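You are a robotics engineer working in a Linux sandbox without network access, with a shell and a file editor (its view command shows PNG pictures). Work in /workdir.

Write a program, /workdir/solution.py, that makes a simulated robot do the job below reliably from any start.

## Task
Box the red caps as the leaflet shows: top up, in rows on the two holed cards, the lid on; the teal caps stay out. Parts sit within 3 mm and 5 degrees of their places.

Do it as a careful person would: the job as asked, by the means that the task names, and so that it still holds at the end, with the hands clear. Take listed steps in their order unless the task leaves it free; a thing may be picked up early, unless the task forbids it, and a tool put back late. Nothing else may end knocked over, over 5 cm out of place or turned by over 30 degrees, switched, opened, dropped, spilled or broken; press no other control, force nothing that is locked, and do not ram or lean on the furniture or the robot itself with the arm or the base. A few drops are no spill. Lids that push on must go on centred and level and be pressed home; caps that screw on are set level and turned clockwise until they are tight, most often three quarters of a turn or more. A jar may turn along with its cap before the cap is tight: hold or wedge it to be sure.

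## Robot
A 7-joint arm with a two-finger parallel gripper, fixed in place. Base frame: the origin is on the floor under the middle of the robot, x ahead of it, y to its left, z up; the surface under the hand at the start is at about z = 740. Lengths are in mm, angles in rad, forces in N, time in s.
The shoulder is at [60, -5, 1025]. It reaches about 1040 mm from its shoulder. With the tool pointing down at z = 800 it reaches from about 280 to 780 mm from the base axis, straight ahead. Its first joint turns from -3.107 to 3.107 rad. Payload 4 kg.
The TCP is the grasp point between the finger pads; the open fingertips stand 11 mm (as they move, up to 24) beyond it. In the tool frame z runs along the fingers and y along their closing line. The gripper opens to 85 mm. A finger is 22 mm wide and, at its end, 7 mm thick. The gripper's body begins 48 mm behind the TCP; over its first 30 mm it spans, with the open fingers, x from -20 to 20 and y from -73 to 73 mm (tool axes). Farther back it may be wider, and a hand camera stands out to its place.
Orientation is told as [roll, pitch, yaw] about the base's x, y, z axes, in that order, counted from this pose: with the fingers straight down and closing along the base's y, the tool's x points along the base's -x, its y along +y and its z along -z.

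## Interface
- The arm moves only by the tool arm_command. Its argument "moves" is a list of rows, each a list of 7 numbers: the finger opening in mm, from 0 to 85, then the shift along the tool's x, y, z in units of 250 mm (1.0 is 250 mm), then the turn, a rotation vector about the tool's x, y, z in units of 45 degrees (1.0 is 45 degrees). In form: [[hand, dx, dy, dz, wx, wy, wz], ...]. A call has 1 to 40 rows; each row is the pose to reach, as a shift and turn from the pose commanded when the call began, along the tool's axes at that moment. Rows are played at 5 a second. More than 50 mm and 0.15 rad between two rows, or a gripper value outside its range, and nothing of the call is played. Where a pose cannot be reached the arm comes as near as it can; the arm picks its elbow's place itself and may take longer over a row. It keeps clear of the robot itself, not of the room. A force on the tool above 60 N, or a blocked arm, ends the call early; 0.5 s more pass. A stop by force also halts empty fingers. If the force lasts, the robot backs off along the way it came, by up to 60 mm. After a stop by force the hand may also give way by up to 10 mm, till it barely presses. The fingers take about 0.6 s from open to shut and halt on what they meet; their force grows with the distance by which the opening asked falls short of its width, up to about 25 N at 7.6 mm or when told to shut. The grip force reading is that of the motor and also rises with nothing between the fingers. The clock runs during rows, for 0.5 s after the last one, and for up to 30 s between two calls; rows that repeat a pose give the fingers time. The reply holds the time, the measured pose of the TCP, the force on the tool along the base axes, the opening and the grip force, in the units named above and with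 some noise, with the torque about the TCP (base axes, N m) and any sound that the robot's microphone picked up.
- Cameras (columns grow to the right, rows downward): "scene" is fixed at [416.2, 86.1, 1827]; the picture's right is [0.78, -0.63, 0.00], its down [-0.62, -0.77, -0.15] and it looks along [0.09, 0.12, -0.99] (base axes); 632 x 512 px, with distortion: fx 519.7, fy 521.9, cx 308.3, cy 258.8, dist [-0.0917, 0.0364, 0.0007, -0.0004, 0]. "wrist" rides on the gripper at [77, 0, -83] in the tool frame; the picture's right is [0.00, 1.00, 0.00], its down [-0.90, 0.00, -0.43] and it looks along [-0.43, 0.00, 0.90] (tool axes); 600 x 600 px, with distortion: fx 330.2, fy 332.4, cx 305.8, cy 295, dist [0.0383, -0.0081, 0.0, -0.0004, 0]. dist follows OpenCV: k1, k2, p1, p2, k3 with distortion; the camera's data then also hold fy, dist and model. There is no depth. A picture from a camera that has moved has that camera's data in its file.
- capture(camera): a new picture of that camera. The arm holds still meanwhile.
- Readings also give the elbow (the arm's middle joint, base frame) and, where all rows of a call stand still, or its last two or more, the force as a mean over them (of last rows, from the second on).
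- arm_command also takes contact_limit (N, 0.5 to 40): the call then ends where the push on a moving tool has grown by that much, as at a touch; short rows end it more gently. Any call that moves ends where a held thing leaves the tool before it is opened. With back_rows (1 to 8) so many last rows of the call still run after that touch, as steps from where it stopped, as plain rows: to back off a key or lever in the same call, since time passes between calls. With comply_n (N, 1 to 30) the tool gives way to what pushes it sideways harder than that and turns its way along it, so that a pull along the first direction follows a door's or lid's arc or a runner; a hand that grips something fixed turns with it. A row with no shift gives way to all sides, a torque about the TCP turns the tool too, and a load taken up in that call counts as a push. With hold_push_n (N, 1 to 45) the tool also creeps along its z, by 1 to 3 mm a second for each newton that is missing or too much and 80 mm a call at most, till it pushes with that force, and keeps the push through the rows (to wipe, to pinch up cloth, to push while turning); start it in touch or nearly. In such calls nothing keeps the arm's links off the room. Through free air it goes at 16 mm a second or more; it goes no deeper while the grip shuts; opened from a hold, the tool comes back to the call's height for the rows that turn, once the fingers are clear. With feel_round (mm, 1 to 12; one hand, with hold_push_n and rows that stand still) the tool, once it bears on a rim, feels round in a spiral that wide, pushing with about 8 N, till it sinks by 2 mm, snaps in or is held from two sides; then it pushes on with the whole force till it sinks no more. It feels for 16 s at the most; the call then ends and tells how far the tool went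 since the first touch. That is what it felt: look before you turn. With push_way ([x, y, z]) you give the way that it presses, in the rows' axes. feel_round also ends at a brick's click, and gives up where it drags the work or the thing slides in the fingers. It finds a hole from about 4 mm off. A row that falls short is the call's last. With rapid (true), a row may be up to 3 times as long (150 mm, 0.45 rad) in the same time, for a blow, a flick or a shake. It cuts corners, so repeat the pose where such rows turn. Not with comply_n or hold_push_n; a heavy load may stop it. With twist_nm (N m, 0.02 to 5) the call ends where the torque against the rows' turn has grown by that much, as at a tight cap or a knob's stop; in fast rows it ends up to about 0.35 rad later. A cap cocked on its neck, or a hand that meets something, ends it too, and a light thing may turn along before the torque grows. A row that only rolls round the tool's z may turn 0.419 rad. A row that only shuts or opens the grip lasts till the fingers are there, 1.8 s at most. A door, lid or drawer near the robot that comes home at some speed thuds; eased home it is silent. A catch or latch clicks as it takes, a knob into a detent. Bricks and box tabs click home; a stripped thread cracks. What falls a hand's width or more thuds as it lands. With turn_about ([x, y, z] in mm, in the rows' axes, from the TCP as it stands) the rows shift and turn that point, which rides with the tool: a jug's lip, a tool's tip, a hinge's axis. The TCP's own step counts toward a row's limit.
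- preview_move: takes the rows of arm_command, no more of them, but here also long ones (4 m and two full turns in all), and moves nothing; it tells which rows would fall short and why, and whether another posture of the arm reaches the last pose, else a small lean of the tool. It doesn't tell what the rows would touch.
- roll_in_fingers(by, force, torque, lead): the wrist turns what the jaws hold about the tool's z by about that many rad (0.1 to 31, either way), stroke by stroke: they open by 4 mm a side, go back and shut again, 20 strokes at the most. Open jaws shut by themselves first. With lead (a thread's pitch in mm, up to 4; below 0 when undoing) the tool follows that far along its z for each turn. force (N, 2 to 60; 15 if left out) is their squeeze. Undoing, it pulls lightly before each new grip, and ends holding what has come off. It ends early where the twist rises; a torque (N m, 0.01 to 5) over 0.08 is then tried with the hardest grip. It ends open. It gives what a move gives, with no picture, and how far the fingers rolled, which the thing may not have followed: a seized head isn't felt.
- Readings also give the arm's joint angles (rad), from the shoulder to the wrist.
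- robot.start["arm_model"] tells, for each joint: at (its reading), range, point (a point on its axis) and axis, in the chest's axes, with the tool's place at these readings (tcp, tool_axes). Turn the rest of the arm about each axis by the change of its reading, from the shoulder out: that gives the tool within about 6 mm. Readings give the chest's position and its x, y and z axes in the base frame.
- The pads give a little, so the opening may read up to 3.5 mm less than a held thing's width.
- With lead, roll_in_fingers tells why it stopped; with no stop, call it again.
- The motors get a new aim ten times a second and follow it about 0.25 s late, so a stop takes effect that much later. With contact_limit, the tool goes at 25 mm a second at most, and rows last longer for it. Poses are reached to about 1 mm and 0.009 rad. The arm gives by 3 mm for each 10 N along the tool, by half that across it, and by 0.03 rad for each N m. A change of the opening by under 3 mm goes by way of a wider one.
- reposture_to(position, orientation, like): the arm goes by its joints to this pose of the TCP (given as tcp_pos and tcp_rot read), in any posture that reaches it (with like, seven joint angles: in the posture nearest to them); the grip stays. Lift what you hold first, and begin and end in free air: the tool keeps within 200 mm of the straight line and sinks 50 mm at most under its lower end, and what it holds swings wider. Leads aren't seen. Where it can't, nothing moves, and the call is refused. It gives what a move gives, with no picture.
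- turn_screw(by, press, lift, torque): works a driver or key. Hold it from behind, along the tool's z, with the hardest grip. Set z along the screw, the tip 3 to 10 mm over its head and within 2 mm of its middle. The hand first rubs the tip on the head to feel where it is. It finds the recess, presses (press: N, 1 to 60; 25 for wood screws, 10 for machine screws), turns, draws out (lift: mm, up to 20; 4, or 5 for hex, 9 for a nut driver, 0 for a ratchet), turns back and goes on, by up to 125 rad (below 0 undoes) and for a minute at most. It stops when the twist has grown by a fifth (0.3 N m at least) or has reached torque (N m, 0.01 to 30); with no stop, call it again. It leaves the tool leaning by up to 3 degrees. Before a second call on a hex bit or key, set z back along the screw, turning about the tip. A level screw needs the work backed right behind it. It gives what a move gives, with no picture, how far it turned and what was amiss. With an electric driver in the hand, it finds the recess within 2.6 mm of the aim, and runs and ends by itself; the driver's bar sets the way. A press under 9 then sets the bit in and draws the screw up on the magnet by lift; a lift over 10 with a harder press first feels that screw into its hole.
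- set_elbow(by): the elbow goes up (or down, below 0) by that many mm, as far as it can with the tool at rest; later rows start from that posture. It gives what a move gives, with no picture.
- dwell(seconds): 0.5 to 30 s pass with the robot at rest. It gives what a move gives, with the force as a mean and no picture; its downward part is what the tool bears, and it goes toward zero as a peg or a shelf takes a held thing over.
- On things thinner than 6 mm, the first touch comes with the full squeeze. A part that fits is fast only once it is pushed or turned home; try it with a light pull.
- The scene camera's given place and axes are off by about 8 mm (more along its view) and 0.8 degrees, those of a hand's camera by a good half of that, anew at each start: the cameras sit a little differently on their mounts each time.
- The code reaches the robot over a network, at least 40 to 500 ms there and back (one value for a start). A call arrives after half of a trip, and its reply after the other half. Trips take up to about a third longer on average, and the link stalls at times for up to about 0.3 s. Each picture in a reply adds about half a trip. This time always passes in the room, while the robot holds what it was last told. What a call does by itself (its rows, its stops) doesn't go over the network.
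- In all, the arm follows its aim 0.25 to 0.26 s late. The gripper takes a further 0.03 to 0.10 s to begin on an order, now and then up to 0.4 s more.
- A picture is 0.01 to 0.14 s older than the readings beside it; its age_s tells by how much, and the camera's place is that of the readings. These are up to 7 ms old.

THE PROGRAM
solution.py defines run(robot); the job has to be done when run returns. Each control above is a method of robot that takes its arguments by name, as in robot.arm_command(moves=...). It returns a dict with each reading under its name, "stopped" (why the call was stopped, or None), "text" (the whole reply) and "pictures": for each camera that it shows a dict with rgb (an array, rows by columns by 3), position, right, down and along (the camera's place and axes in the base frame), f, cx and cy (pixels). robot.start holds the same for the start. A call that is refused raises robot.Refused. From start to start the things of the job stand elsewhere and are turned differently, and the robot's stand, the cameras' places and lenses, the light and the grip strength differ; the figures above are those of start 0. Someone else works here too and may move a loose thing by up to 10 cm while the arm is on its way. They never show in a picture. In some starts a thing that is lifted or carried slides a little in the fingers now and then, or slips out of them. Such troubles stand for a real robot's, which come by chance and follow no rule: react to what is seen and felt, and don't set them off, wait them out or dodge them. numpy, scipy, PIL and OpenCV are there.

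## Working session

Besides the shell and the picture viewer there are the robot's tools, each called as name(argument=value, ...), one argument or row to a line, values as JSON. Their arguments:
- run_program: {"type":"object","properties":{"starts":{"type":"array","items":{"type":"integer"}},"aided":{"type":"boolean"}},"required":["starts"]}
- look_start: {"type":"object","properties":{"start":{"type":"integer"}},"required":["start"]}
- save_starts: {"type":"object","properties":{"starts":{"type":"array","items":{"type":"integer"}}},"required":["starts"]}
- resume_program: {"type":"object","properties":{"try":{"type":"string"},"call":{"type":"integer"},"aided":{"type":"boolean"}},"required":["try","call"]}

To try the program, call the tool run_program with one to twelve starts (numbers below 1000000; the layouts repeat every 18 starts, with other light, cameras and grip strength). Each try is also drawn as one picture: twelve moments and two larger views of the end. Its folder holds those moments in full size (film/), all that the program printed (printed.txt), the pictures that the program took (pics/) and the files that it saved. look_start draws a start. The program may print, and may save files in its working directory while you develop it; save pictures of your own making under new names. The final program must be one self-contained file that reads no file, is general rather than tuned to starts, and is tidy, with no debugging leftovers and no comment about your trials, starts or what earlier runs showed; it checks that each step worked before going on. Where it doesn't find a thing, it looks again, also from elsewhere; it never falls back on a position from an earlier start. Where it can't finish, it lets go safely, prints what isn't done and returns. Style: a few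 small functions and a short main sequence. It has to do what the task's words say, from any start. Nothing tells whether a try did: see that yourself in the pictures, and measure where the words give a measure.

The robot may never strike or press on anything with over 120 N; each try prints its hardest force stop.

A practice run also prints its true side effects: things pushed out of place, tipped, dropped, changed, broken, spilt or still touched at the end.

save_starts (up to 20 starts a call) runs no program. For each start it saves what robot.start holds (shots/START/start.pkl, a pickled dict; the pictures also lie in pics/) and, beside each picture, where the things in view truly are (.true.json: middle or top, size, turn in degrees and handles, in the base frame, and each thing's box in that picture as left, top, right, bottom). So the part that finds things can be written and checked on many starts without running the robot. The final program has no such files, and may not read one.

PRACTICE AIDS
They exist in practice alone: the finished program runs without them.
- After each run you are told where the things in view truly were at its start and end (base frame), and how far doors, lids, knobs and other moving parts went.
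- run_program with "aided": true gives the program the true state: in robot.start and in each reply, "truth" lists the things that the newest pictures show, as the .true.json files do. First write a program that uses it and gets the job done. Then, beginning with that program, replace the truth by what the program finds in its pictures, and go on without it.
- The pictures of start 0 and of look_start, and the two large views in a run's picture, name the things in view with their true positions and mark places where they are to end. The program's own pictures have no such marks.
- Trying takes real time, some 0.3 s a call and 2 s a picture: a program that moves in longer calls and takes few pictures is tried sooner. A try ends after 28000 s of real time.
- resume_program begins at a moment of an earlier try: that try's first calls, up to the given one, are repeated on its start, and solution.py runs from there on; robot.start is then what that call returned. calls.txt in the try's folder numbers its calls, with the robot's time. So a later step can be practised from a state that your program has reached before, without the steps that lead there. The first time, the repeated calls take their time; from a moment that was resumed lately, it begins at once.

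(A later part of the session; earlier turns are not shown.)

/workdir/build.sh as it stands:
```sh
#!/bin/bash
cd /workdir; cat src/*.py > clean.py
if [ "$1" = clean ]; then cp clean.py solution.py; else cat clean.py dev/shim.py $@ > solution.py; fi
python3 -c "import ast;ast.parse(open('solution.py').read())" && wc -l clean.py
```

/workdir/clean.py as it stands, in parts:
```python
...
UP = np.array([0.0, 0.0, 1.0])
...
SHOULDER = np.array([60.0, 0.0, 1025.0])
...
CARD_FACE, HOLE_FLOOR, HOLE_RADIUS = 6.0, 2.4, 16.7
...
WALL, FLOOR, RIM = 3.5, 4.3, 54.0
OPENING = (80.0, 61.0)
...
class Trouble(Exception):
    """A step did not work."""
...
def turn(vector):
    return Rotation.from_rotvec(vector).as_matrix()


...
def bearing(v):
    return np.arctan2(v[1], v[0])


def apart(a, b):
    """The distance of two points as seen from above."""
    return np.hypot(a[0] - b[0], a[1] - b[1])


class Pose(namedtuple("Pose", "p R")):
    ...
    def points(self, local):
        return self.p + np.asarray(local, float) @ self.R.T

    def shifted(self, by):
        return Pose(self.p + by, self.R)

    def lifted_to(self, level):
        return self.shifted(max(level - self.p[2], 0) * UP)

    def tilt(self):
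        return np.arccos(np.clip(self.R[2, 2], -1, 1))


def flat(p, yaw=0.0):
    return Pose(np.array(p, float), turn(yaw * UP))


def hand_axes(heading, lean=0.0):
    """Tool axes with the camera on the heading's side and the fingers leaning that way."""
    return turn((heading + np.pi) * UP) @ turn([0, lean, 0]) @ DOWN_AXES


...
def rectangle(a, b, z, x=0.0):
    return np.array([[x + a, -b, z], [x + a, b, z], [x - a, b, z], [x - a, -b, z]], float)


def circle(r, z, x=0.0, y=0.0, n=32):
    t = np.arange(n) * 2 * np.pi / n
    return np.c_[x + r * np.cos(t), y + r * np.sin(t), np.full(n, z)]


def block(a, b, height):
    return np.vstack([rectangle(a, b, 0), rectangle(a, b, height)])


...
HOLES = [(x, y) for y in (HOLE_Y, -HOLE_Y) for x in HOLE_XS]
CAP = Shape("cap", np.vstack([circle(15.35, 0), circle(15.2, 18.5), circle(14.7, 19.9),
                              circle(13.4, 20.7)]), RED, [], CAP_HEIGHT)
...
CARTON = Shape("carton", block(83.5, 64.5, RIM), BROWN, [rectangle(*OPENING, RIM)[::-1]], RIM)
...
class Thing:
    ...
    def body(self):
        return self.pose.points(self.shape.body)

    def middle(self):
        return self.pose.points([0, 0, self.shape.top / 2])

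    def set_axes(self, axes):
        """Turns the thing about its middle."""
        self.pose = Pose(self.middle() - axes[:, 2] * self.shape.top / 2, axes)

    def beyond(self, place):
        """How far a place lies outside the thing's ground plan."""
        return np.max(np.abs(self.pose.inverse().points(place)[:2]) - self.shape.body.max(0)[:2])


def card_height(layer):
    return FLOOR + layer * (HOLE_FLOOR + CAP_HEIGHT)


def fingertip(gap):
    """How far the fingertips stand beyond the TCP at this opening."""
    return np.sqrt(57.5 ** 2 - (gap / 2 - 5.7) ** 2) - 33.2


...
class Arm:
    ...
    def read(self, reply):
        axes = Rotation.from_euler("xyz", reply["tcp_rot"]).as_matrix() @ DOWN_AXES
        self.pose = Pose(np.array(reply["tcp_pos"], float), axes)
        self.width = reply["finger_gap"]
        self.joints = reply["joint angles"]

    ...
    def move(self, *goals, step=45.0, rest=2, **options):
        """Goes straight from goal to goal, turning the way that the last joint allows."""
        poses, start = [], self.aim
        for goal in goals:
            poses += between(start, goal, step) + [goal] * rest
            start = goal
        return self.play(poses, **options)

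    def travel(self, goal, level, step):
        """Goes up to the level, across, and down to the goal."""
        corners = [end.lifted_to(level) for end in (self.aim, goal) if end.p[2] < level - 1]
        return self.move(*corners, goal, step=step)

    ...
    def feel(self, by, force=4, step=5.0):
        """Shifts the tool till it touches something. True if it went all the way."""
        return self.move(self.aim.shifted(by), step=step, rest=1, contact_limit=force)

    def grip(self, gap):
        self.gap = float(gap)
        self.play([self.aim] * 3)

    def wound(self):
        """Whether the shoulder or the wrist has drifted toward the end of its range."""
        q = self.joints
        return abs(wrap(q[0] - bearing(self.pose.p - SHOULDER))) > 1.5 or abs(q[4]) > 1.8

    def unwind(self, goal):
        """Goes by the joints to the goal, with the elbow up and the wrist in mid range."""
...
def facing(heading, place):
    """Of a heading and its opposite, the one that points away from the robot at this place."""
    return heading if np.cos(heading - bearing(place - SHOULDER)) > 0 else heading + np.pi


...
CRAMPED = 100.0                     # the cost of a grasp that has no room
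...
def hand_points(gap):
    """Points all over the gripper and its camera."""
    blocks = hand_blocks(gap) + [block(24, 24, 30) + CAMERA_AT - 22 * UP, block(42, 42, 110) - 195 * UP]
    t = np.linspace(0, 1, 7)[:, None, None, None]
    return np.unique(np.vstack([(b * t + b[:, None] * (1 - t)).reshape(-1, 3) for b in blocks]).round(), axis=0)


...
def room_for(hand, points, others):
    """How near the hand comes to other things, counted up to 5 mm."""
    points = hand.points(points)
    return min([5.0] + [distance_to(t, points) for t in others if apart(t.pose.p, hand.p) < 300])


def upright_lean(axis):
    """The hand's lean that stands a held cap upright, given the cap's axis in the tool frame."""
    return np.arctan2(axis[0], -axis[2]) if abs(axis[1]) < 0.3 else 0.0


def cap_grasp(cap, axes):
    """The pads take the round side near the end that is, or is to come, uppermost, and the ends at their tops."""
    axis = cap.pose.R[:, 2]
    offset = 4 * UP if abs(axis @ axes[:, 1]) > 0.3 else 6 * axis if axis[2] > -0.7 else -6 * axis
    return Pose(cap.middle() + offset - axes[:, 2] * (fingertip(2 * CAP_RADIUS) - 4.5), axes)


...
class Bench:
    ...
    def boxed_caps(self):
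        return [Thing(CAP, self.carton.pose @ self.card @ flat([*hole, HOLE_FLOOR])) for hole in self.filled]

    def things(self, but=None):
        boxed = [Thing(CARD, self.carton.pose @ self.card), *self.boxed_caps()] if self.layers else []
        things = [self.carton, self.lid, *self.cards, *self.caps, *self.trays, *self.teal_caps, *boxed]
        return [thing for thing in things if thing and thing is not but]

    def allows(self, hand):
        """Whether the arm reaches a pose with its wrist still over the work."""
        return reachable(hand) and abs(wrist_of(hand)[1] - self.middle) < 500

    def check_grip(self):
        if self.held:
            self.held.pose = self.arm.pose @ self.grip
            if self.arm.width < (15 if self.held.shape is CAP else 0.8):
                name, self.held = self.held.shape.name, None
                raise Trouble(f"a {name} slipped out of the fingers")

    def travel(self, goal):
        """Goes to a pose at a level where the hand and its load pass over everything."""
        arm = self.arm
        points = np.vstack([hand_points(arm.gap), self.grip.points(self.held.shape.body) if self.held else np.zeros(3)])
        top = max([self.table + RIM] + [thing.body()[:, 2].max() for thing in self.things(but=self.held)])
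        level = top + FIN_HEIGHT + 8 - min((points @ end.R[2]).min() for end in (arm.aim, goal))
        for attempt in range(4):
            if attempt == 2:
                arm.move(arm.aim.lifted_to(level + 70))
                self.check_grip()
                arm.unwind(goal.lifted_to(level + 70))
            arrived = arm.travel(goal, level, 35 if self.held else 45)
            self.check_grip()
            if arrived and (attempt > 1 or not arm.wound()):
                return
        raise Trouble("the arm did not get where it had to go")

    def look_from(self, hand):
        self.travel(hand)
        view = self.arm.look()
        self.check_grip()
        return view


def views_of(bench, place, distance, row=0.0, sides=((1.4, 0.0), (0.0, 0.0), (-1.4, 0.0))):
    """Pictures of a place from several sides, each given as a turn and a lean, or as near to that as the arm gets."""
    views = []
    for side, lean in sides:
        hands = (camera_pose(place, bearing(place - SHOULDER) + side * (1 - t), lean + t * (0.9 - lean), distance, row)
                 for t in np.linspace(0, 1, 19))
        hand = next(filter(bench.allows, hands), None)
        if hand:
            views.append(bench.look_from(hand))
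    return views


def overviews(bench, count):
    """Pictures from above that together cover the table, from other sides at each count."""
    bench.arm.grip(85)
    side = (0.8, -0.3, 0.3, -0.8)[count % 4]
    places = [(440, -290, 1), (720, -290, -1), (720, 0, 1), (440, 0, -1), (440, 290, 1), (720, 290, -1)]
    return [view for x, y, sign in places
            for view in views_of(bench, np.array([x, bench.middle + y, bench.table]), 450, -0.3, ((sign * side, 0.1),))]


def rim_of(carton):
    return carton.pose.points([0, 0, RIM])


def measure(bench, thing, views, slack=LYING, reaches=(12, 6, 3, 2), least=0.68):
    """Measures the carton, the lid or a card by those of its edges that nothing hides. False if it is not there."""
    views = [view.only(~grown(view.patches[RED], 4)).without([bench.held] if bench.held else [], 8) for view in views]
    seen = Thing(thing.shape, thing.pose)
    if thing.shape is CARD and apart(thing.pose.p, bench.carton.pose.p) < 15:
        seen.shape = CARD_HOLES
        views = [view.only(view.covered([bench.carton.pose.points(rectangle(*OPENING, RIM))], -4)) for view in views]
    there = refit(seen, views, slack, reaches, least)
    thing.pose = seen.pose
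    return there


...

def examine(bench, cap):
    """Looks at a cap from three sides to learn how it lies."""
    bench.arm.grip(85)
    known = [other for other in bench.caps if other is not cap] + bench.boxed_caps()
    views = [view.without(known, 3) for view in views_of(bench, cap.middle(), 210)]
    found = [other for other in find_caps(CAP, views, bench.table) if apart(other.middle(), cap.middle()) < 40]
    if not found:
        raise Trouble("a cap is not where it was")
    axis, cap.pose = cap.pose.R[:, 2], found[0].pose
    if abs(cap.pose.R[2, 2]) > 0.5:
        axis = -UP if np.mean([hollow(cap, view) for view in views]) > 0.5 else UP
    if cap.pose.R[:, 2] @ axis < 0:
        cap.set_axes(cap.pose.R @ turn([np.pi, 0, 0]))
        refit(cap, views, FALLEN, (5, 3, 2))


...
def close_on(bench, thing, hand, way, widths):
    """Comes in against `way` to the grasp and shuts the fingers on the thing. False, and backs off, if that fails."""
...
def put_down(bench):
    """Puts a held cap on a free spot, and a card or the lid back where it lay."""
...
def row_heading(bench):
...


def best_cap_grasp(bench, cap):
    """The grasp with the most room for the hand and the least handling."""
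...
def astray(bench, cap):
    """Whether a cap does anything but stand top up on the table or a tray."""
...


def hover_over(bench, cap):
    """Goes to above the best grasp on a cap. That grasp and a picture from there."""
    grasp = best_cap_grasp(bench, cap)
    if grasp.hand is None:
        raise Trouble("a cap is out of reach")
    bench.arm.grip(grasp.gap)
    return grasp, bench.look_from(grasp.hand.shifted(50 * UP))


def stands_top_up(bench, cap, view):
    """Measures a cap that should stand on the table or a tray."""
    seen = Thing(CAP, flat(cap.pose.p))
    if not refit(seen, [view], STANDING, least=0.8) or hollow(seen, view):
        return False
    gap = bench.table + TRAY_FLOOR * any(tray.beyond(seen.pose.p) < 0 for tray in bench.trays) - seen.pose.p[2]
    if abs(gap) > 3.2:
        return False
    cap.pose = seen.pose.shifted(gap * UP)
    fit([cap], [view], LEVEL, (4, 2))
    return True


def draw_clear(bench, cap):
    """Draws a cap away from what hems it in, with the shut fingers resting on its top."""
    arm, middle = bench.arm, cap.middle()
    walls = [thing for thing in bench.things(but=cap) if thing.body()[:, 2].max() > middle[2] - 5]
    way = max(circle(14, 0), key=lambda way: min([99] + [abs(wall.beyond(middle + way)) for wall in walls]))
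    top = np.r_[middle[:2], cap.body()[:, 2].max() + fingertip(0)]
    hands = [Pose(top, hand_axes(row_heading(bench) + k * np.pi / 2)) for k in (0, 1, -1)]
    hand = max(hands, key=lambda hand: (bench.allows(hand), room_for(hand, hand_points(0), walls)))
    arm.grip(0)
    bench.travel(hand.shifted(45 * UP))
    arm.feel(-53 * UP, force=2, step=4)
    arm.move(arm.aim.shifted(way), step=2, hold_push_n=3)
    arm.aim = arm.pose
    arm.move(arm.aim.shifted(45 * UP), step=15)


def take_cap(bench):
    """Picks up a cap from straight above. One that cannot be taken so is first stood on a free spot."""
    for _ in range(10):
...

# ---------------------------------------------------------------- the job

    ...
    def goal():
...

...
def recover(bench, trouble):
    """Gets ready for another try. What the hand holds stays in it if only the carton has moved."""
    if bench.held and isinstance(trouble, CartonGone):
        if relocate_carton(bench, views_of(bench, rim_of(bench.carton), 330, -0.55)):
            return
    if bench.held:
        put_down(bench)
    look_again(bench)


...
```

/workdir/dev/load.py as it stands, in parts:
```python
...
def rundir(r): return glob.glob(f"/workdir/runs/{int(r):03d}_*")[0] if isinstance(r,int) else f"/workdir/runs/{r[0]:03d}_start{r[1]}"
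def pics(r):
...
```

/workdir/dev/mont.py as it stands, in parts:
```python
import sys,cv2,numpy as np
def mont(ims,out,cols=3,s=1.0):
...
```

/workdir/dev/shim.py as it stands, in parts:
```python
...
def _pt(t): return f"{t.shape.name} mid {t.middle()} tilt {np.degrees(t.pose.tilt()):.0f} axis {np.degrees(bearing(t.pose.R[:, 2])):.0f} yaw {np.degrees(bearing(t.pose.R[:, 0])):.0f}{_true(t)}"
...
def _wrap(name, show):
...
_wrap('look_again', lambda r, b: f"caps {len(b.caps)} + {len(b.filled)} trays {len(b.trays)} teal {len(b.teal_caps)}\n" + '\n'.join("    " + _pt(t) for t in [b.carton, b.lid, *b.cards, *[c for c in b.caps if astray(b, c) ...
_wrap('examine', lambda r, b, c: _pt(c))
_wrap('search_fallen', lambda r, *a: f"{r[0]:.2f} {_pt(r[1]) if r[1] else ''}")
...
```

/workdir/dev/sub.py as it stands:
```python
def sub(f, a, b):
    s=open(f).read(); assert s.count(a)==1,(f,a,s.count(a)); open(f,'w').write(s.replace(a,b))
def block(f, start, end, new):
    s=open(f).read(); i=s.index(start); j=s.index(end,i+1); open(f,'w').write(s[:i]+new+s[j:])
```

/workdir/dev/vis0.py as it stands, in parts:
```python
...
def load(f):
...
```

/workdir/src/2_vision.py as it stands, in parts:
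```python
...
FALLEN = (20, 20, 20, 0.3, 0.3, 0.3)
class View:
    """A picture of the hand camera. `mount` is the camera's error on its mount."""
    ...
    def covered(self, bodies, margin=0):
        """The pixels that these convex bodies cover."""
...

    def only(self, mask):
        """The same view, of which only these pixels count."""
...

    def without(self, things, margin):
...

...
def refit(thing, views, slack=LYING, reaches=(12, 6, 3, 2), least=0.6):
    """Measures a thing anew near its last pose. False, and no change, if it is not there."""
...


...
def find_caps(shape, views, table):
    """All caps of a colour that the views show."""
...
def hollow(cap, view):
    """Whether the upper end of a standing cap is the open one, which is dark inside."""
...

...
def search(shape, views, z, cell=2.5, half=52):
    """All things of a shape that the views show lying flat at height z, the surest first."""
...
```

```bash
cd /workdir && F='  pic \|refit car\|refit lid\|misplaced\|done$\|relocate_carton\|^    \(carton\|lid\|card\)'; grep -v "$F" runs/011_start2/dbg.txt | grep -B9 -A3 "draw_clear" | cut -c1-200 | head -40; echo == 11;  grep -v "$F" runs/011_start11/dbg.txt | grep -B34 "does not go into" | cut -c1-200 | head -36; for s in 5 11 12; do echo == $s; grep  "TOPS" runs/011_start$s/dbg.txt | cut -c1-200 | awk 'NR%2==0' | tail -12; done
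```

```text
[712 1370s] look_again caps 9 + 7 trays 2 teal 2
    cap mid [539.4 121.1 761.7] tilt 9 axis 139 yaw 16 true [540.0, 122.0, 759.0] 125.0 tilt 169
    true tilted [('drained cap', [540.0, 122.0, 759.0], 169)]
[716 1390s] TOPS 1 (0.8,-1.1;0.76) (0.2,-0.9;0.87) (-0.1,-1.9;0.94) (0.3,-1.6;0.98) (0.1,0.5;1.00) (-0.1,-0.5;0.95) (-0.4,-0.4;0.97) card [-0.3 -0.1  4.7]
[726 1402s] refit cap False ag 0.52 [534.9 122.5 789.8] r[179.   -9.9  -4.6] true [540.0, 122.0, 759.0] 125.0 tilt 169
[726 1402s] examine cap mid [536.7 122.2 779.4] tilt 170 axis -10 yaw -5 true [540.0, 122.0, 759.0] 125.0 tilt 169
[731 1412s] hover_over cost 31.6 gap 42.0
[732 1415s]   settle 1.0 0 [-0.5  0.2 -0.3][1 0 6] > [-0.5  0.2 -0.3][1 0 6]
[736 1421s] close_on False cap at [534.9 122.5 789.8] err [-0.7  0.9 39.5] w 42.4 head 76 lean -25
[741 1433s] draw_clear from [536.7 122.2 779.4] to [535.8 137.4 841. ]
[751 1446s] refit cap False ag 0.51 [534.9 122.1 789.6] r[178.9  -9.9   5.8] true [540.0, 122.0, 759.0] 125.0 tilt 169
[751 1446s] examine cap mid [536.7 122.  779.2] tilt 170 axis -1 yaw 6 true [540.0, 122.0, 759.0] 125.0 tilt 169
[756 1456s] hover_over cost 31.3 gap 42.0
[757 1459s]   settle 1.0 0 [0.3 0.1 0.5][ 2  6 -3] > [0.3 0.1 0.5][ 2  6 -3]
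[761 1465s] close_on False cap at [534.9 122.1 789.6] err [ 0.1 -0.2 40.1] w 42.4 head 76 lean -25
[766 1477s] draw_clear from [536.7 122.  779.2] to [537.3 135.7 841.8]
[776 1490s] refit cap False ag 0.50 [538.3 123.8 772.7] r[161.9  -6.2   3.9] true [540.0, 122.0, 759.0] 125.0 tilt 169
[776 1490s] examine cap mid [539.6 120.6 762.8] tilt 161 axis -68 yaw 4 true [540.0, 122.0, 759.0] 125.0 tilt 169
[780 1496s] hover_over cost 31.8 gap 40.0
== 11
    true tilted []
[253 476s] TOPS 1 (0.5,-1.0;0.89) (-1.2,-0.5;0.84) (-0.3,-0.5;0.95) (-0.4,-1.4;0.95) (0.1,-0.7;1.00) (-0.9,-0.4;0.95) (-0.1,-0.5;0.97) card [-0.3 -0.7  4.6]
[263 490s] examine cap mid [554.1 117.6 757.1] tilt 0 axis 172 yaw -0 true [554.0, 117.0, 757.0] -83.0 tilt 0
[268 502s] hover_over cost 5.3 gap 35.5
[270 506s]   settle 1.0 1 [ 0.2  0.3 -1. ][0 2 3] > [0.3 0.1 0.1][0 2 3]
[272 509s] close_on True cap at [554.1 117.6 746.6] err [ 0.1 -0.1  0.1] w 29.3 head 99 lean 0
[275 521s]   STOP stopped in row 8: the force on the tool changed by as much as was aske [419.2, 146.6, 776.2] F [0.1, 0.5, 0.3] gap 29.3
[276 523s] put_down at [419.2 146.6 776.2] lean 0
[281 534s] refit cap True ag 1.00 [419.1 146.2 739.7] r[ 0. -0. -0.] true [419.0, 146.0, 750.0] 111.0 tilt 0
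[283 538s]   settle 1.0 1 [-0.4  0.1  1. ][-2  0  0] > [-0.4  0.3 -0.1][-2 -2  0]
[285 541s] close_on True cap at [419.1 146.4 740.1] err [ 0.3 -0.1 -0.6] w 30.4 head 99 lean 0
[285 541s] DROP cap row 11 of 14 at [554.4 117.9 847.4]
[286 546s] fill_card raised Trouble('a cap slipped out of the fingers')
[314 587s] look_again caps 9 + 7 trays 2 teal 2
    cap mid [551.9 116.5 757.5] tilt 9 axis 55 yaw -13 true [553.0, 117.0, 757.0] 103.0 tilt 0
    cap mid [406.  542.7 746.5] tilt 38 axis -79 yaw 3 true [406.0, 544.0, 750.0] -27.0 tilt 0
    true tilted []
[318 611s] TOPS 1 (0.5,-0.9;0.84) (-1.2,-0.5;0.76) (-0.3,-0.6;0.95) (-0.4,-1.4;0.97) (0.0,-0.6;1.00) (-0.9,-0.4;0.95) (-0.1,-0.4;1.00) card [-0.3 -0.7  4.6]
[328 627s] examine cap mid [406.1 543.7 750.4] tilt 0 axis 117 yaw -0 true [406.0, 544.0, 750.0] -27.0 tilt 0
[333 636s] refit cap True ag 0.99 [406.3 543.3 739.2] r[ 0. -0.  0.] true [406.0, 544.0, 750.0] -27.0 tilt 0
[335 640s]   settle 1.0 1 [-1.3 -0.8  0.5][0 0 3] > [-0.5 -0.3 -0.5][2 0 3]
[337 644s] close_on True cap at [406.3 543.7 740.1] err [-1.3  0.9  0. ] w 30.3 head 99 lean 0
[341 650s] measure_grip cap ag 0.71 [-0.6 -0.2 35.5] r[179.9  -0.1  99.4]
[349 661s]   settle 0.6 6 [ 1.  -0.  -0.3][2 0 3] > [ 0.4  0.1 -0.2][ 2 -2  3]
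[350 663s]   STOP stopped in row 5: the force on the tool changed by as much as was aske [553.8, 120.3, 803.1] F [0.2, 1.1, 1.2] gap 30.3
[350 663s] set_down False err [-0.2  1.4 20.8] cap
[353 667s] measure_grip cap ag 0.71 [-0.6 -0.3 35.5] r[179.9  -0.1  99.4]
[362 679s]   settle 0.6 7 [ 0.1 -2.   1. ][-4 -3 -4] > [0.3 0.6 0.3][-6  6 -4]
[363 681s]   STOP stopped in row 6: the force on the tool changed by as much as was aske [555.3, 120.8, 803.0] F [0.6, 0.2, 0.4] gap 30.3
[363 681s] set_down False err [ 1.   2.1 20.7] cap
[366 684s] measure_grip cap ag 0.71 [-0.6 -0.3 35.5] r[179.9  -0.1  99.4]
[370 690s]   settle 0.6 2 [-0.4  0.  -1.4][-4 -3  5] > [ 0.4  0.4 -0.2][-4 -3  5]
[371 692s]   STOP stopped in row 6: the force on the tool changed by as much as was aske [555.0, 117.9, 802.9] F [-0.1, 0.2, 0.1] gap 30.3
[371 692s] set_down False err [ 0.8 -0.9 20.6] cap
[371 692s] fill_card raised Trouble('a cap does not go into its hole')
== 5
[106 233s] TOPS 1 (0.4,-0.7;0.81) (0.0,-0.6;0.94) card [-0.3  0.2  4.8]
[169 353s] TOPS 1 (0.4,-0.7;0.84) (0.1,-0.6;0.94) (0.7,-0.0;0.97) card [-0.2  0.   4.8]
[233 476s] TOPS 1 (0.3,-0.7;0.79) (0.0,-0.6;0.95) (0.7,-0.0;0.97) (-0.5,-0.1;0.94) (0.7,1.0;0.85) card [-0.3 -0.1  4.8]
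[338 701s] TOPS 1 (0.5,-0.6;0.90) (0.1,-0.7;0.95) (0.7,-0.1;0.97) (-0.4,-0.1;0.87) (0.7,1.1;0.82) card [-0.3 -0.1  4.8]
[541 1139s] TOPS 1 (-3.0,2.4;0.87) (-2.2,0.3;0.94) (-3.5,1.5;0.95) (-2.0,0.9;0.92) (-2.9,3.1;0.95) (-1.1,0.8;1.00) card [-1.9  1.6  4.8]
[665 1406s] TOPS 1 (-2.3,-0.2;0.92) (-2.2,0.8;0.89) (-0.9,0.4;0.92) (-0.7,-0.3;0.77) card [-2.   1.8  4.8]
[807 1710s] TOPS 1 (-2.1,0.8;0.92) (-2.0,1.7;0.94) (-0.7,1.2;0.94) (-0.6,0.6;0.87) (-1.3,0.9;0.97) card [-1.8  1.9  4.8]
== 11
[100 217s] TOPS 1 (0.3,-0.9;0.87) (-1.3,-0.4;0.76) card [-0.3 -0.6  4.6]
[145 288s] TOPS 1 (0.3,-0.9;0.89) (-1.4,-0.5;0.77) (-0.5,-0.5;0.94) (-0.6,-1.3;0.90) card [-0.2 -0.6  4.6]
[189 357s] TOPS 1 (0.4,-0.9;0.89) (-1.2,-0.5;0.84) (-0.4,-0.5;0.92) (-0.6,-1.4;0.97) (0.1,-0.6;1.00) (-1.0,-0.3;0.97) card [-0.3 -0.8  4.6]
[253 476s] TOPS 1 (0.5,-1.0;0.89) (-1.2,-0.5;0.84) (-0.3,-0.5;0.95) (-0.4,-1.4;0.95) (0.1,-0.7;1.00) (-0.9,-0.4;0.95) (-0.1,-0.5;0.97) card [-0.3 -0.7  4.6]
[407 771s] TOPS 1 (0.4,-1.0;0.82) (-1.3,-0.5;0.79) (-0.4,-0.6;0.94) (-0.6,-1.4;0.90) (-0.0,-0.7;1.00) (-1.0,-0.4;0.95) (-0.2,-0.6;1.00) card [-0.3 -0.7  4.6]
[519 995s] TOPS 1 (0.5,-1.4;0.89) (-1.0,-1.1;0.85) (-0.2,-1.3;0.90) (-0.4,-2.5;0.95) (-0.2,-1.1;0.95) (-1.0,-1.0;0.94) (-0.3,-1.3;1.00) (0.7,-1.1;0.96) card [-0.3 -1.7  4.6]
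[616 1186s] TOPS 1 (0.6,-1.4;0.79) (-1.0,-1.0;0.79) (-0.2,-1.4;0.95) (-0.2,-1.1;1.00) (-1.0,-1.0;0.98) (-0.2,-1.4;1.00) (1.2,-1.4;0.87) card [-0.3 -1.7  4.6]
[708 1343s] TOPS 2 (-0.0,-0.0;0.74) card [-0.1 -0.4 28.1]
[838 1622s] TOPS 2 (-0.1,-0.2;0.79) card [-0.1 -0.4 28.1]
[918 1763s] TOPS 2 (-1.3,-1.8;0.74) card [-1.8 -1.9 28.1]
== 12
[100 206s] TOPS 1 (-0.3,-1.2;0.89) (-0.7,-0.7;0.90) card [-0.5 -0.8  4.7]
[143 270s] TOPS 1 (-0.3,-1.3;0.84) (-0.7,-1.0;0.87) (0.5,-0.8;0.97) (0.1,-0.5;0.94) card [-0.6 -1.   4.7]
[192 341s] TOPS 1 (-0.0,-0.6;0.79) (-0.4,-0.4;0.94) (0.7,-0.6;0.95) (0.4,-0.4;0.94) (1.0,0.3;0.98) (-0.4,-0.4;0.98) card [-0.5 -0.9  4.7]
[235 405s] TOPS 1 (-0.3,0.0;0.79) (-0.8,0.3;0.92) (0.3,0.6;0.97) (0.0,0.8;0.97) (0.9,0.8;0.94) (-0.5,0.4;1.00) (-0.9,0.4;1.00) (-0.2,0.4;0.82) card [-0.6 -0.5  4.7]
[420 756s] TOPS 2 (-0.8,-0.7;0.74) card [-1.3 -0.9 28.3]
[554 1021s] TOPS 2 (0.6,-1.5;0.89) card [ 1.4 -2.  28.3]
[689 1276s] TOPS 2 (0.6,-1.4;0.87) (0.7,-1.5;0.71) card [ 1.5 -2.  28.3]
[734 1340s] TOPS 2 (0.5,-1.4;0.89) (0.7,-1.5;0.73) (0.8,-2.1;0.95) (0.7,-1.7;0.76) card [ 1.4 -1.9 28.3]
[807 1472s] TOPS 2 (0.9,-0.8;0.90) (1.0,-0.6;0.74) (1.1,-1.7;0.95) (1.4,-1.2;0.79) (1.8,-0.7;0.94) card [ 1.4 -2.1 28.3]
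[982 1815s] TOPS 2 (0.9,-0.8;0.89) (1.0,-0.8;0.76) (1.1,-1.8;0.95) (1.4,-1.4;0.74) (1.8,-0.6;0.95) card [ 1.4 -2.1 28.3]
```

```bash
cd /workdir && F='  pic \|refit car\|refit lid\|misplaced\|done$\|relocate_carton\|^    \(carton\|lid\|card\)'; for s in 5 11 12; do echo == $s; grep -v "$F" runs/011_start$s/dbg.txt | grep -A6 "examine cap.*tilt \(8\|9\)[0-9] " | grep -v "^--" | cut -c1-170 | grep -B3 -A1 "close_on.* \(74[7-9]\|75[7-9]\|7[6-9][0-9]\)\.\(.\| \)\] err" | head -24; done
```

```text
== 5
[348 717s] examine cap mid [527.9  44.9 760.5] tilt 86 axis 1 yaw -61 true [527.0, 45.0, 761.0] 88.0 tilt 91
[353 730s] hover_over cost 48.4 gap 31.0
[354 733s]   settle 1.0 0 [0.2 0.8 0.8][ 0 -7  1] > [0.2 0.8 0.8][ 0 -7  1]
[356 736s] close_on True cap at [517.5  44.8 759.8] err [-0.   1.  -0.2] w 20.7 head 91 lean 0
[359 749s]   STOP stopped in row 10: the force on the tool changed by as much as was ask [408.8, 46.8, 777.0] F [-0.8, 0.4, 1.0] gap 20.7
--
[484 1024s] examine cap mid [531.5  90.1 762.4] tilt 91 axis 176 yaw -83 true [532.0, 90.0, 762.0] -93.0 tilt 91
[488 1032s] hover_over cost 22.3 gap 43.0
[490 1036s]   settle 1.0 1 [-0.8  1.5  0.2][2 2 2] > [-0.3 -0.2  0.4][2 2 1]
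[492 1040s] close_on True cap at [542.   89.3 762.6] err [ 0.   0.  -0.3] w 29.4 head 11 lean 10
[495 1049s]   STOP stopped in row 8: the force on the tool changed by as much as was aske [406.5, 86.3, 781.3] F [0.2, -0.2, 1.0] gap 29.4
--
[715 1501s] examine cap mid [538.9  90.6 762.3] tilt 89 axis 55 yaw -1
[720 1512s] hover_over cost 13.3 gap 43.0
[722 1517s]   settle 1.0 1 [-1.4 -0.9  0.8][ 0  0 -5] > [ 0.  -0.5  0.1][ 0  0 -5]
[724 1520s] close_on True cap at [532.9  82.  762.1] err [ 0.4 -0.7  0.2] w 32.4 head 70 lean -25
[727 1532s]   STOP stopped in row 9: the force on the tool changed by as much as was aske [398.5, 106.1, 768.3] F [-0.2, -0.8, 0.3] gap 31.9
== 11
[848 1635s] examine cap mid [603.1 164.6 784.3] tilt 92 axis -22 yaw -124 true [603.0, 165.0, 785.0] 70.0 tilt 93
[852 1642s] hover_over cost 14.9 gap 43.0
[855 1648s]   settle 1.0 2 [ 0.5  0.1 -1.8][-1  4  0] > [-0.4 -0.2  0.7][ 2 -4 -1]
[857 1651s] close_on True cap at [593.4 168.6 784.6] err [0.1 1.1 1.4] w 30.1 head -7 lean -25
[860 1660s]   STOP stopped in row 8: the force on the tool changed by as much as was aske [413.7, 179.7, 769.2] F [-0.1, -0.4, 0.8] gap 30.1
== 12
[430 768s] examine cap mid [603.6 160.4 785.6] tilt 93 axis 143 yaw -9 true [605.0, 160.0, 786.0] 52.0 tilt 88
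[435 781s] hover_over cost 13.4 gap 39.0
[437 785s]   settle 1.0 1 [ 0.5  1.1 -1.1][-4 -2  3] > [-0.4 -0.1  0.4][-4 -2  3]
[439 788s] close_on True cap at [612.  154.2 786.2] err [-0.7 -0.9  0.3] w 30.0 head 143 lean -25
[443 802s]   STOP stopped in row 9: the force on the tool changed by as much as was aske [413.8, 184.5, 768.2] F [-0.7, -0.2, 0.4] gap 30.0
```

```bash
cd /workdir && cat > dev/exset.py <<'EOF'
exec(open('/workdir/dev/load.py').read())
import re
out=[]
for d in sorted(glob.glob('runs/01[01]_start*')):
    r,s=int(d[5:8]),int(d.split('start')[1]); pn=[];cp=None;prev=None;lay=0;filled=[];seen=set()
    for l in open(d+'/dbg.txt'):
        m=re.search(r'  pic (\d+)',l)
        if m: pn.append(int(m.group(1)))
        m=re.search(r'refit carton True ag \S+ \[(.*?)\] r\[(.*?)\]',l)
        if m: cp=flat(np.array(m.group(1).split(),float),np.radians(float(m.group(2).split()[2])))
        if 'lay_card done' in l: lay+=1; nf=0
        m=re.search(r'look_again caps \d+ \+ (\d+)',l)
        if m: nf=int(m.group(1)); prev=[]
        m=re.search(r'^    cap mid \[(.*?)\] tilt (\d+) axis (-?\d+)',l)
        if m and prev is not None: prev.append((np.array(m.group(1).split(),float),int(m.group(2)),int(m.group(3))))
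        m=re.search(r'examine cap mid \[(.*?)\] tilt (\d+) axis (-?\d+)(.*)',l)
        if m and prev:
            mid=np.array(m.group(1).split(),float); t=re.search(r'true \[(.*?)\] (\S+) tilt (\d+)',m.group(4))
            p=min(prev,key=lambda p:apart(p[0],mid))
            if t and Thing(CARTON,cp).beyond(mid)<0 and apart(p[0],mid)<20:
                tr=np.array(t.group(1).split(','),float); key=tuple((tr/6).round())
                if key not in seen or r==11:
                    seen.add(key); out.append(dict(r=r,s=s,pics=pn[-3:],cp=tuple(cp),lay=lay,nf=nf,prev=p,est=(mid,int(m.group(2))),true=(tr,int(t.group(3)))))
pickle.dump(out,open('v/exam2.pkl','wb')); print(len(out))
for o in out:
    e=o['est'][0]-o['true'][0]
    if np.abs(e).max()>2 or abs(o['est'][1]-o['true'][1])>8: print(o['r'],o['s'],o['pics'],e,o['est'][1],o['true'][1],'prev',o['prev'][0]-o['true'][0],o['prev'][1])
EOF
python3 dev/exset.py
```

```text
95
10 3 [94, 95, 96] [-0.1  9.2 28.6] 9 0 prev [-0.1  9.1 28.7] 10
10 3 [132, 133, 134] [ 1.   2.1 23.7] 179 0 prev [ 0.8  2.1 26.8] 8
10 7 [46, 47, 48] [ 0.  -0.1  2.7] 180 180 prev [-0.7 -0.7  3.6] 11
10 8 [33, 34, 35] [-0.9  0.9 -0.2] 70 107 prev [-0.4  0.5  0.7] 72
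11 0 [92, 93, 94] [ 0.  -0.9  2.9] 172 180 prev [ 0.1 -0.5  3. ] 0
11 11 [77, 78, 79] [ 0.1 -1.3 -0.6] 14 0 prev [-0.4 -0.3  0.4] 7
11 12 [50, 51, 52] [ 9.6 -1.9 26.5] 167 0 prev [ 8.9 -2.1 29.1] 16
11 12 [54, 55, 56] [ 7.  -0.7 26.4] 166 0 prev [ 8.9 -2.1 29.1] 16
11 12 [102, 103, 104] [-3.  -2.1 23.4] 1 0 prev [-2.9 -2.2 23.7] 1
11 12 [117, 118, 119] [ 4.6 18.9 27.7] 178 0 prev [ 4.7 19.  30.5] 5
11 12 [187, 188, 189] [ 1.1 -1.   4.1] 158 173 prev [-0.3  0.5  3.3] 2
11 14 [121, 122, 123] [ 0.2 -0.2  3.3] 180 180 prev [-0.4 -0.7  4.2] 10
11 15 [70, 71, 72] [-0.3  0.3  3. ] 177 180 prev [-0.9  0.2  2.4] 3
11 2 [39, 40, 41] [ 1.  -1.2  4.7] 153 166 prev [0.6 1.6 4.4] 5
11 2 [152, 153, 154] [-3.3  0.2 20.4] 170 169 prev [-0.6 -0.9  2.7] 9
11 2 [156, 157, 158] [-3.3  0.  20.2] 170 169 prev [-0.6 -0.9  2.7] 9
11 2 [160, 161, 162] [-0.4 -1.4  3.8] 161 169 prev [-0.6 -0.9  2.7] 9
11 4 [39, 40, 41] [0.  0.3 2.1] 158 166 prev [ 0.4 -0.7  3.3] 8
11 4 [106, 107, 108] [ 0.  -0.3  3.3] 180 180 prev [-0.4 -0.7  4.1] 11
```

```bash
cd /workdir && cat > dev/t5.py <<'EOF'
exec(open('/workdir/dev/load.py').read())
E=pickle.load(open('v/exam2.pkl','rb'))
E=[o for o in E if abs(o['prev'][0][2]-o['true'][0][2])<15]
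res={0:[],1:[]}
for o in E:
    c=pickle.load(open(rundir((o['r'],o['s']))+'/caps.pkl','rb'));P=pics((o['r'],o['s']))
    V=[View(dict(c[i]['pic'],rgb=cv2.imread(P[i])[...,::-1]),c[i]['p'],c[i]['gap'],c[-1]['mount']) for i in o['pics']]
    carton=Thing(CARTON,Pose(*o['cp'])); 
    fw=np.cos(facing(bearing(carton.pose.R[:,0]),carton.pose.p)-bearing(carton.pose.R[:,0]))>0
    order=sorted(HOLES,key=lambda h:(-h[1],-h[0] if fw else h[0]))
    boxed=[Thing(CAP,carton.pose@flat([*h,card_height(o['lay']-1)+HOLE_FLOOR])) for h in order[:o['nf']]]
    boxed=[b for b in boxed if np.linalg.norm(b.middle()-o['true'][0])>15]
    for mode in (0,1):
        views=[v.without(boxed,3) for v in V]
        if mode: views=[v.only(v.covered([carton.pose.points(rectangle(*OPENING,RIM))],-2)|~v.covered([carton.body()],2)) for v in views]
        f=[x for x in find_caps(CAP,views,740) if apart(x.middle(),o['prev'][0])<40]
        if not f: res[mode].append([99,99,99,99]); continue
        cap=f[0]
        if abs(cap.pose.R[2,2])>0.5:
            axis=-UP if np.mean([hollow(cap,v) for v in views])>0.5 else UP
            if cap.pose.R[:,2]@axis<0:
                cap.set_axes(cap.pose.R@turn([np.pi,0,0])); refit(cap,views,FALLEN,(5,3,2))
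        t=np.degrees(cap.pose.tilt()); e=t-o['true'][1]
        if 50<t<130: e=min(e,180-t-o['true'][1],key=abs)
        res[mode].append([*(cap.middle()-o['true'][0]),e])
for m in res:
    a=np.abs(res[m]); print(m,len(a)); print(np.percentile(a,[50,80,90,95,100],axis=0).T)
for o,a,b in zip(E,res[0],res[1]):
    if max(np.abs(a[:3]).max(),np.abs(b[:3]).max())>3.5 or max(abs(a[3]),abs(b[3]))>10: print(o['r'],o['s'],o['pics'],np.array(a),np.array(b))
EOF
time python3 dev/t5.py
```

```text
0 89
[[ 0.32  0.56  0.93  1.06 99.  ]
 [ 0.37  0.65  0.9   1.1  99.  ]
 [ 0.56  1.29  2.97  3.24 99.  ]
 [ 0.69  2.6   4.18  9.96 99.  ]]
1 89
[[ 0.26  0.52  0.85  1.06  1.95]
 [ 0.39  0.64  0.86  1.01  2.32]
 [ 0.55  1.08  1.44  2.75  4.67]
 [ 0.69  2.42  4.4  12.29 61.41]]
11 11 [77, 78, 79] [99 99 99 99] [ 0.22 -2.02  0.7  28.94]
11 11 [124, 125, 126] [ 1.95  0.57  1.75 61.41] [ 1.95  0.57  1.75 61.41]
11 12 [187, 188, 189] [  1.1   -0.99   4.1  -15.4 ] [  1.1   -0.99   4.1  -15.4 ]
11 2 [39, 40, 41] [  0.98  -1.16   4.67 -12.89] [  0.98  -1.16   4.67 -12.89]
11 2 [156, 157, 158] [-0.96 -1.26  3.19 -3.44] [ -1.48  -2.32   3.64 -13.39]
11 2 [160, 161, 162] [ -1.34  -2.02   3.16 -11.11] [ -1.37  -2.05   3.16 -11.37]
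real	4m4.496s
user	4m3.321s
sys	0m1.118s
```

```bash
cd /workdir && cp -r src old/src_011 && python3 - <<'EOF'
exec(open('dev/sub.py').read())
sub('src/4_bench.py','''        for attempt in range(4):
            if attempt == 2:
                arm.move(arm.aim.lifted_to(level + 70))
                self.check_grip()
                arm.unwind(goal.lifted_to(level + 70))
            arrived = arm.travel(goal, level, 35 if self.held else 45)
            self.check_grip()
            if arrived and (attempt > 1 or not arm.wound()):
                return
''','''        centre = np.array([520, self.middle, level + 100])
        for detour in (None, goal, Pose(centre, hand_axes(bearing(centre - SHOULDER))), goal):
            if detour:
                arm.move(arm.aim.lifted_to(level + 70))
                self.check_grip()
                with suppress(arm.robot.Refused):
                    arm.unwind(detour.lifted_to(level + 70))
            arrived = arm.travel(goal, level, 35 if self.held else 45)
            self.check_grip()
            if arrived and (detour or not arm.wound()):
                return
''')
sub('src/4_bench.py','''        """Goes to a pose at a level where the hand and its load pass over everything."""''',
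'''        """Goes to a pose at a level where the hand and its load pass over everything.

        An arm that runs into the ends of its joints is given a new posture on the way.
        """''')
block('src/4_bench.py','def examine(','    found = [other','''def examine(bench, cap, count):
    """Looks at a cap from three sides, other ones at each count, to learn how it lies."""
    bench.arm.grip(85)
    known = [other for other in bench.caps if other is not cap] + bench.boxed_caps()
    sides = [(side + 0.5 * ((count + 1) % 3 - 1), 0.12 * (count % 2)) for side in (1.4, 0, -1.4)]
    views = [view.without(known, 3) for view in views_of(bench, cap.middle(), 210, 0.0, sides)]
    if bench.carton.beyond(cap.middle()) < 0:
        views = [view.only(opening(bench, view) | ~view.covered([bench.carton.body()], 2)) for view in views]
''')
sub('src/4_bench.py','''def views_of(bench, place, distance, row=0.0, sides=((1.4, 0.0), (0.0, 0.0), (-1.4, 0.0))):''','''def views_of(bench, place, distance, row, sides):''')
sub('src/5_job.py','''views_of(bench, rim_of(bench.carton), 330, -0.55)''','''views_of(bench, rim_of(bench.carton), 330, -0.55, ((1.4, 0), (0, 0), (-1.4, 0)))''')
sub('src/4_bench.py','''def measure(bench,''','''def opening(bench, view):
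    """The pixels that show the inside of the carton."""
    return view.covered([bench.carton.pose.points(rectangle(*OPENING, RIM))], -4)


def measure(bench,''')
sub('src/4_bench.py','''view.only(view.covered([bench.carton.pose.points(rectangle(*OPENING, RIM))], -4))''','''view.only(opening(bench, view))''')
block('src/5_job.py','def hover_over(','def stands_top_up(','')
block('src/5_job.py','def draw_clear(','# ---------------------------------------------------------------- the job','''def hover_over(bench, cap):
    """Goes to above the best grasp on a cap. That grasp, and whether the cap is seen to stand as it should."""
    grasp = best_cap_grasp(bench, cap)
    if grasp.hand is None:
        raise Trouble("a cap is out of reach")
    bench.arm.grip(grasp.gap)
    view = bench.look_from(grasp.hand.shifted(50 * UP))
    return grasp, not astray(bench, cap) and stands_top_up(bench, cap, view)


def draw_clear(bench, cap):
    """Draws a cap away from what hems it in, with the shut fingers resting on its top."""
    arm, middle = bench.arm, cap.middle()
    walls = [thing for thing in bench.things(but=cap) if thing.body()[:, 2].max() > middle[2] - 5]
    way = max(circle(14, 0), key=lambda way: min([99] + [abs(wall.beyond(middle + way)) for wall in walls]))
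    top = np.r_[middle[:2], cap.body()[:, 2].max() + fingertip(0)]
    hands = [Pose(top, hand_axes(row_heading(bench) + k * np.pi / 2)) for k in (0, 1, -1)]
    hand = max(hands, key=lambda hand: (bench.allows(hand), room_for(hand, hand_points(0), walls)))
    arm.grip(0)
    bench.travel(hand.shifted(45 * UP))
    if not arm.feel(-53 * UP, force=2, step=4):
        arm.move(arm.aim.shifted(way), step=2, hold_push_n=3)
        arm.aim = arm.pose
    arm.move(arm.aim.shifted(45 * UP), step=15)


def next_cap(bench):
    """A cap that has fallen into the carton, else one that is astray, else the easiest."""
    if not bench.caps:
        raise Trouble("no more red caps can be found")
    return min(bench.caps, key=lambda cap: (
        bench.carton.beyond(cap.middle()) > 0, not astray(bench, cap),
        best_cap_grasp(bench, cap).cost + apart(cap.pose.p, bench.carton.pose.p) / 300))


def take_cap(bench):
    """Picks up a cap from straight above. One that cannot be taken so is first stood on a free spot."""
    for attempt in range(10):
        cap = next_cap(bench)
        grasp, plain = (None, False) if astray(bench, cap) else hover_over(bench, cap)
        if not plain:
            examine(bench, cap, attempt + bench.troubles)
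            grasp, plain = hover_over(bench, cap)
        if grasp.cost < CRAMPED and close_on(bench, cap, cap_grasp(cap, grasp.hand.R), UP, (17, 38)):
            if plain and abs(upright_lean(bench.grip.R[:, 2])) < 0.05:
                return
            put_down(bench)
        elif grasp.cost < CRAMPED and plain:
            raise Trouble("a cap could not be picked up")
        else:
            draw_clear(bench, cap)
    raise Trouble("no cap could be stood upright")


''')
sub('dev/shim.py',"_wrap('examine', lambda r, b, c: _pt(c))","_wrap('examine', lambda r, b, c, n: _pt(c))")
EOF
grep -n "views_of(" src/*.py; ./build.sh; python3 -m pyflakes clean.py 2>&1 | head; awk 'length>120{print FILENAME": "FNR": "length}' clean.py
```

```text
src/4_bench.py:66:def views_of(bench, place, distance, row, sides):
src/4_bench.py:84:            for view in views_of(bench, np.array([x, bench.middle + y, bench.table]), 450, -0.3, ((sign * side, 0.1),))]
src/4_bench.py:168:    views += views_of(bench, rim_of(bench.carton), 190, -0.2, ((1.4, 0.0), (1.4, 0.6), (-1.4, 0.0)))
src/4_bench.py:179:    near = views_of(bench, rim_of(bench.carton), 240, 0.0, ((1.4, 0.2), (0.0, 0.0), (-1.4, 0.2)))
src/4_bench.py:191:    views = [view.without(known, 3) for view in views_of(bench, cap.middle(), 210, 0.0, sides)]
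src/5_job.py:312:        if relocate_carton(bench, views_of(bench, rim_of(bench.carton), 330, -0.55, ((1.4, 0), (0, 0), (-1.4, 0)))):
1270 clean.py
python3.13: No module named pyflakes
clean.py: 943: 123
```

```bash
cd /workdir && python3 - <<'EOF'
exec(open('dev/sub.py').read())
sub('src/4_bench.py','''    return [view for x, y, sign in places
            for view in views_of(bench, np.array([x, bench.middle + y, bench.table]), 450, -0.3, ((sign * side, 0.1),))]
''','''    return [view for x, y, sign in places
            for view in views_of(bench, np.r_[x, bench.middle + y, bench.table], 450, -0.3, [(sign * side, 0.1)])]
''')
EOF
./build.sh; awk 'length>120{print FILENAME": "FNR": "length}' clean.py
```

```text
1270 clean.py
clean.py: 943: 123
```

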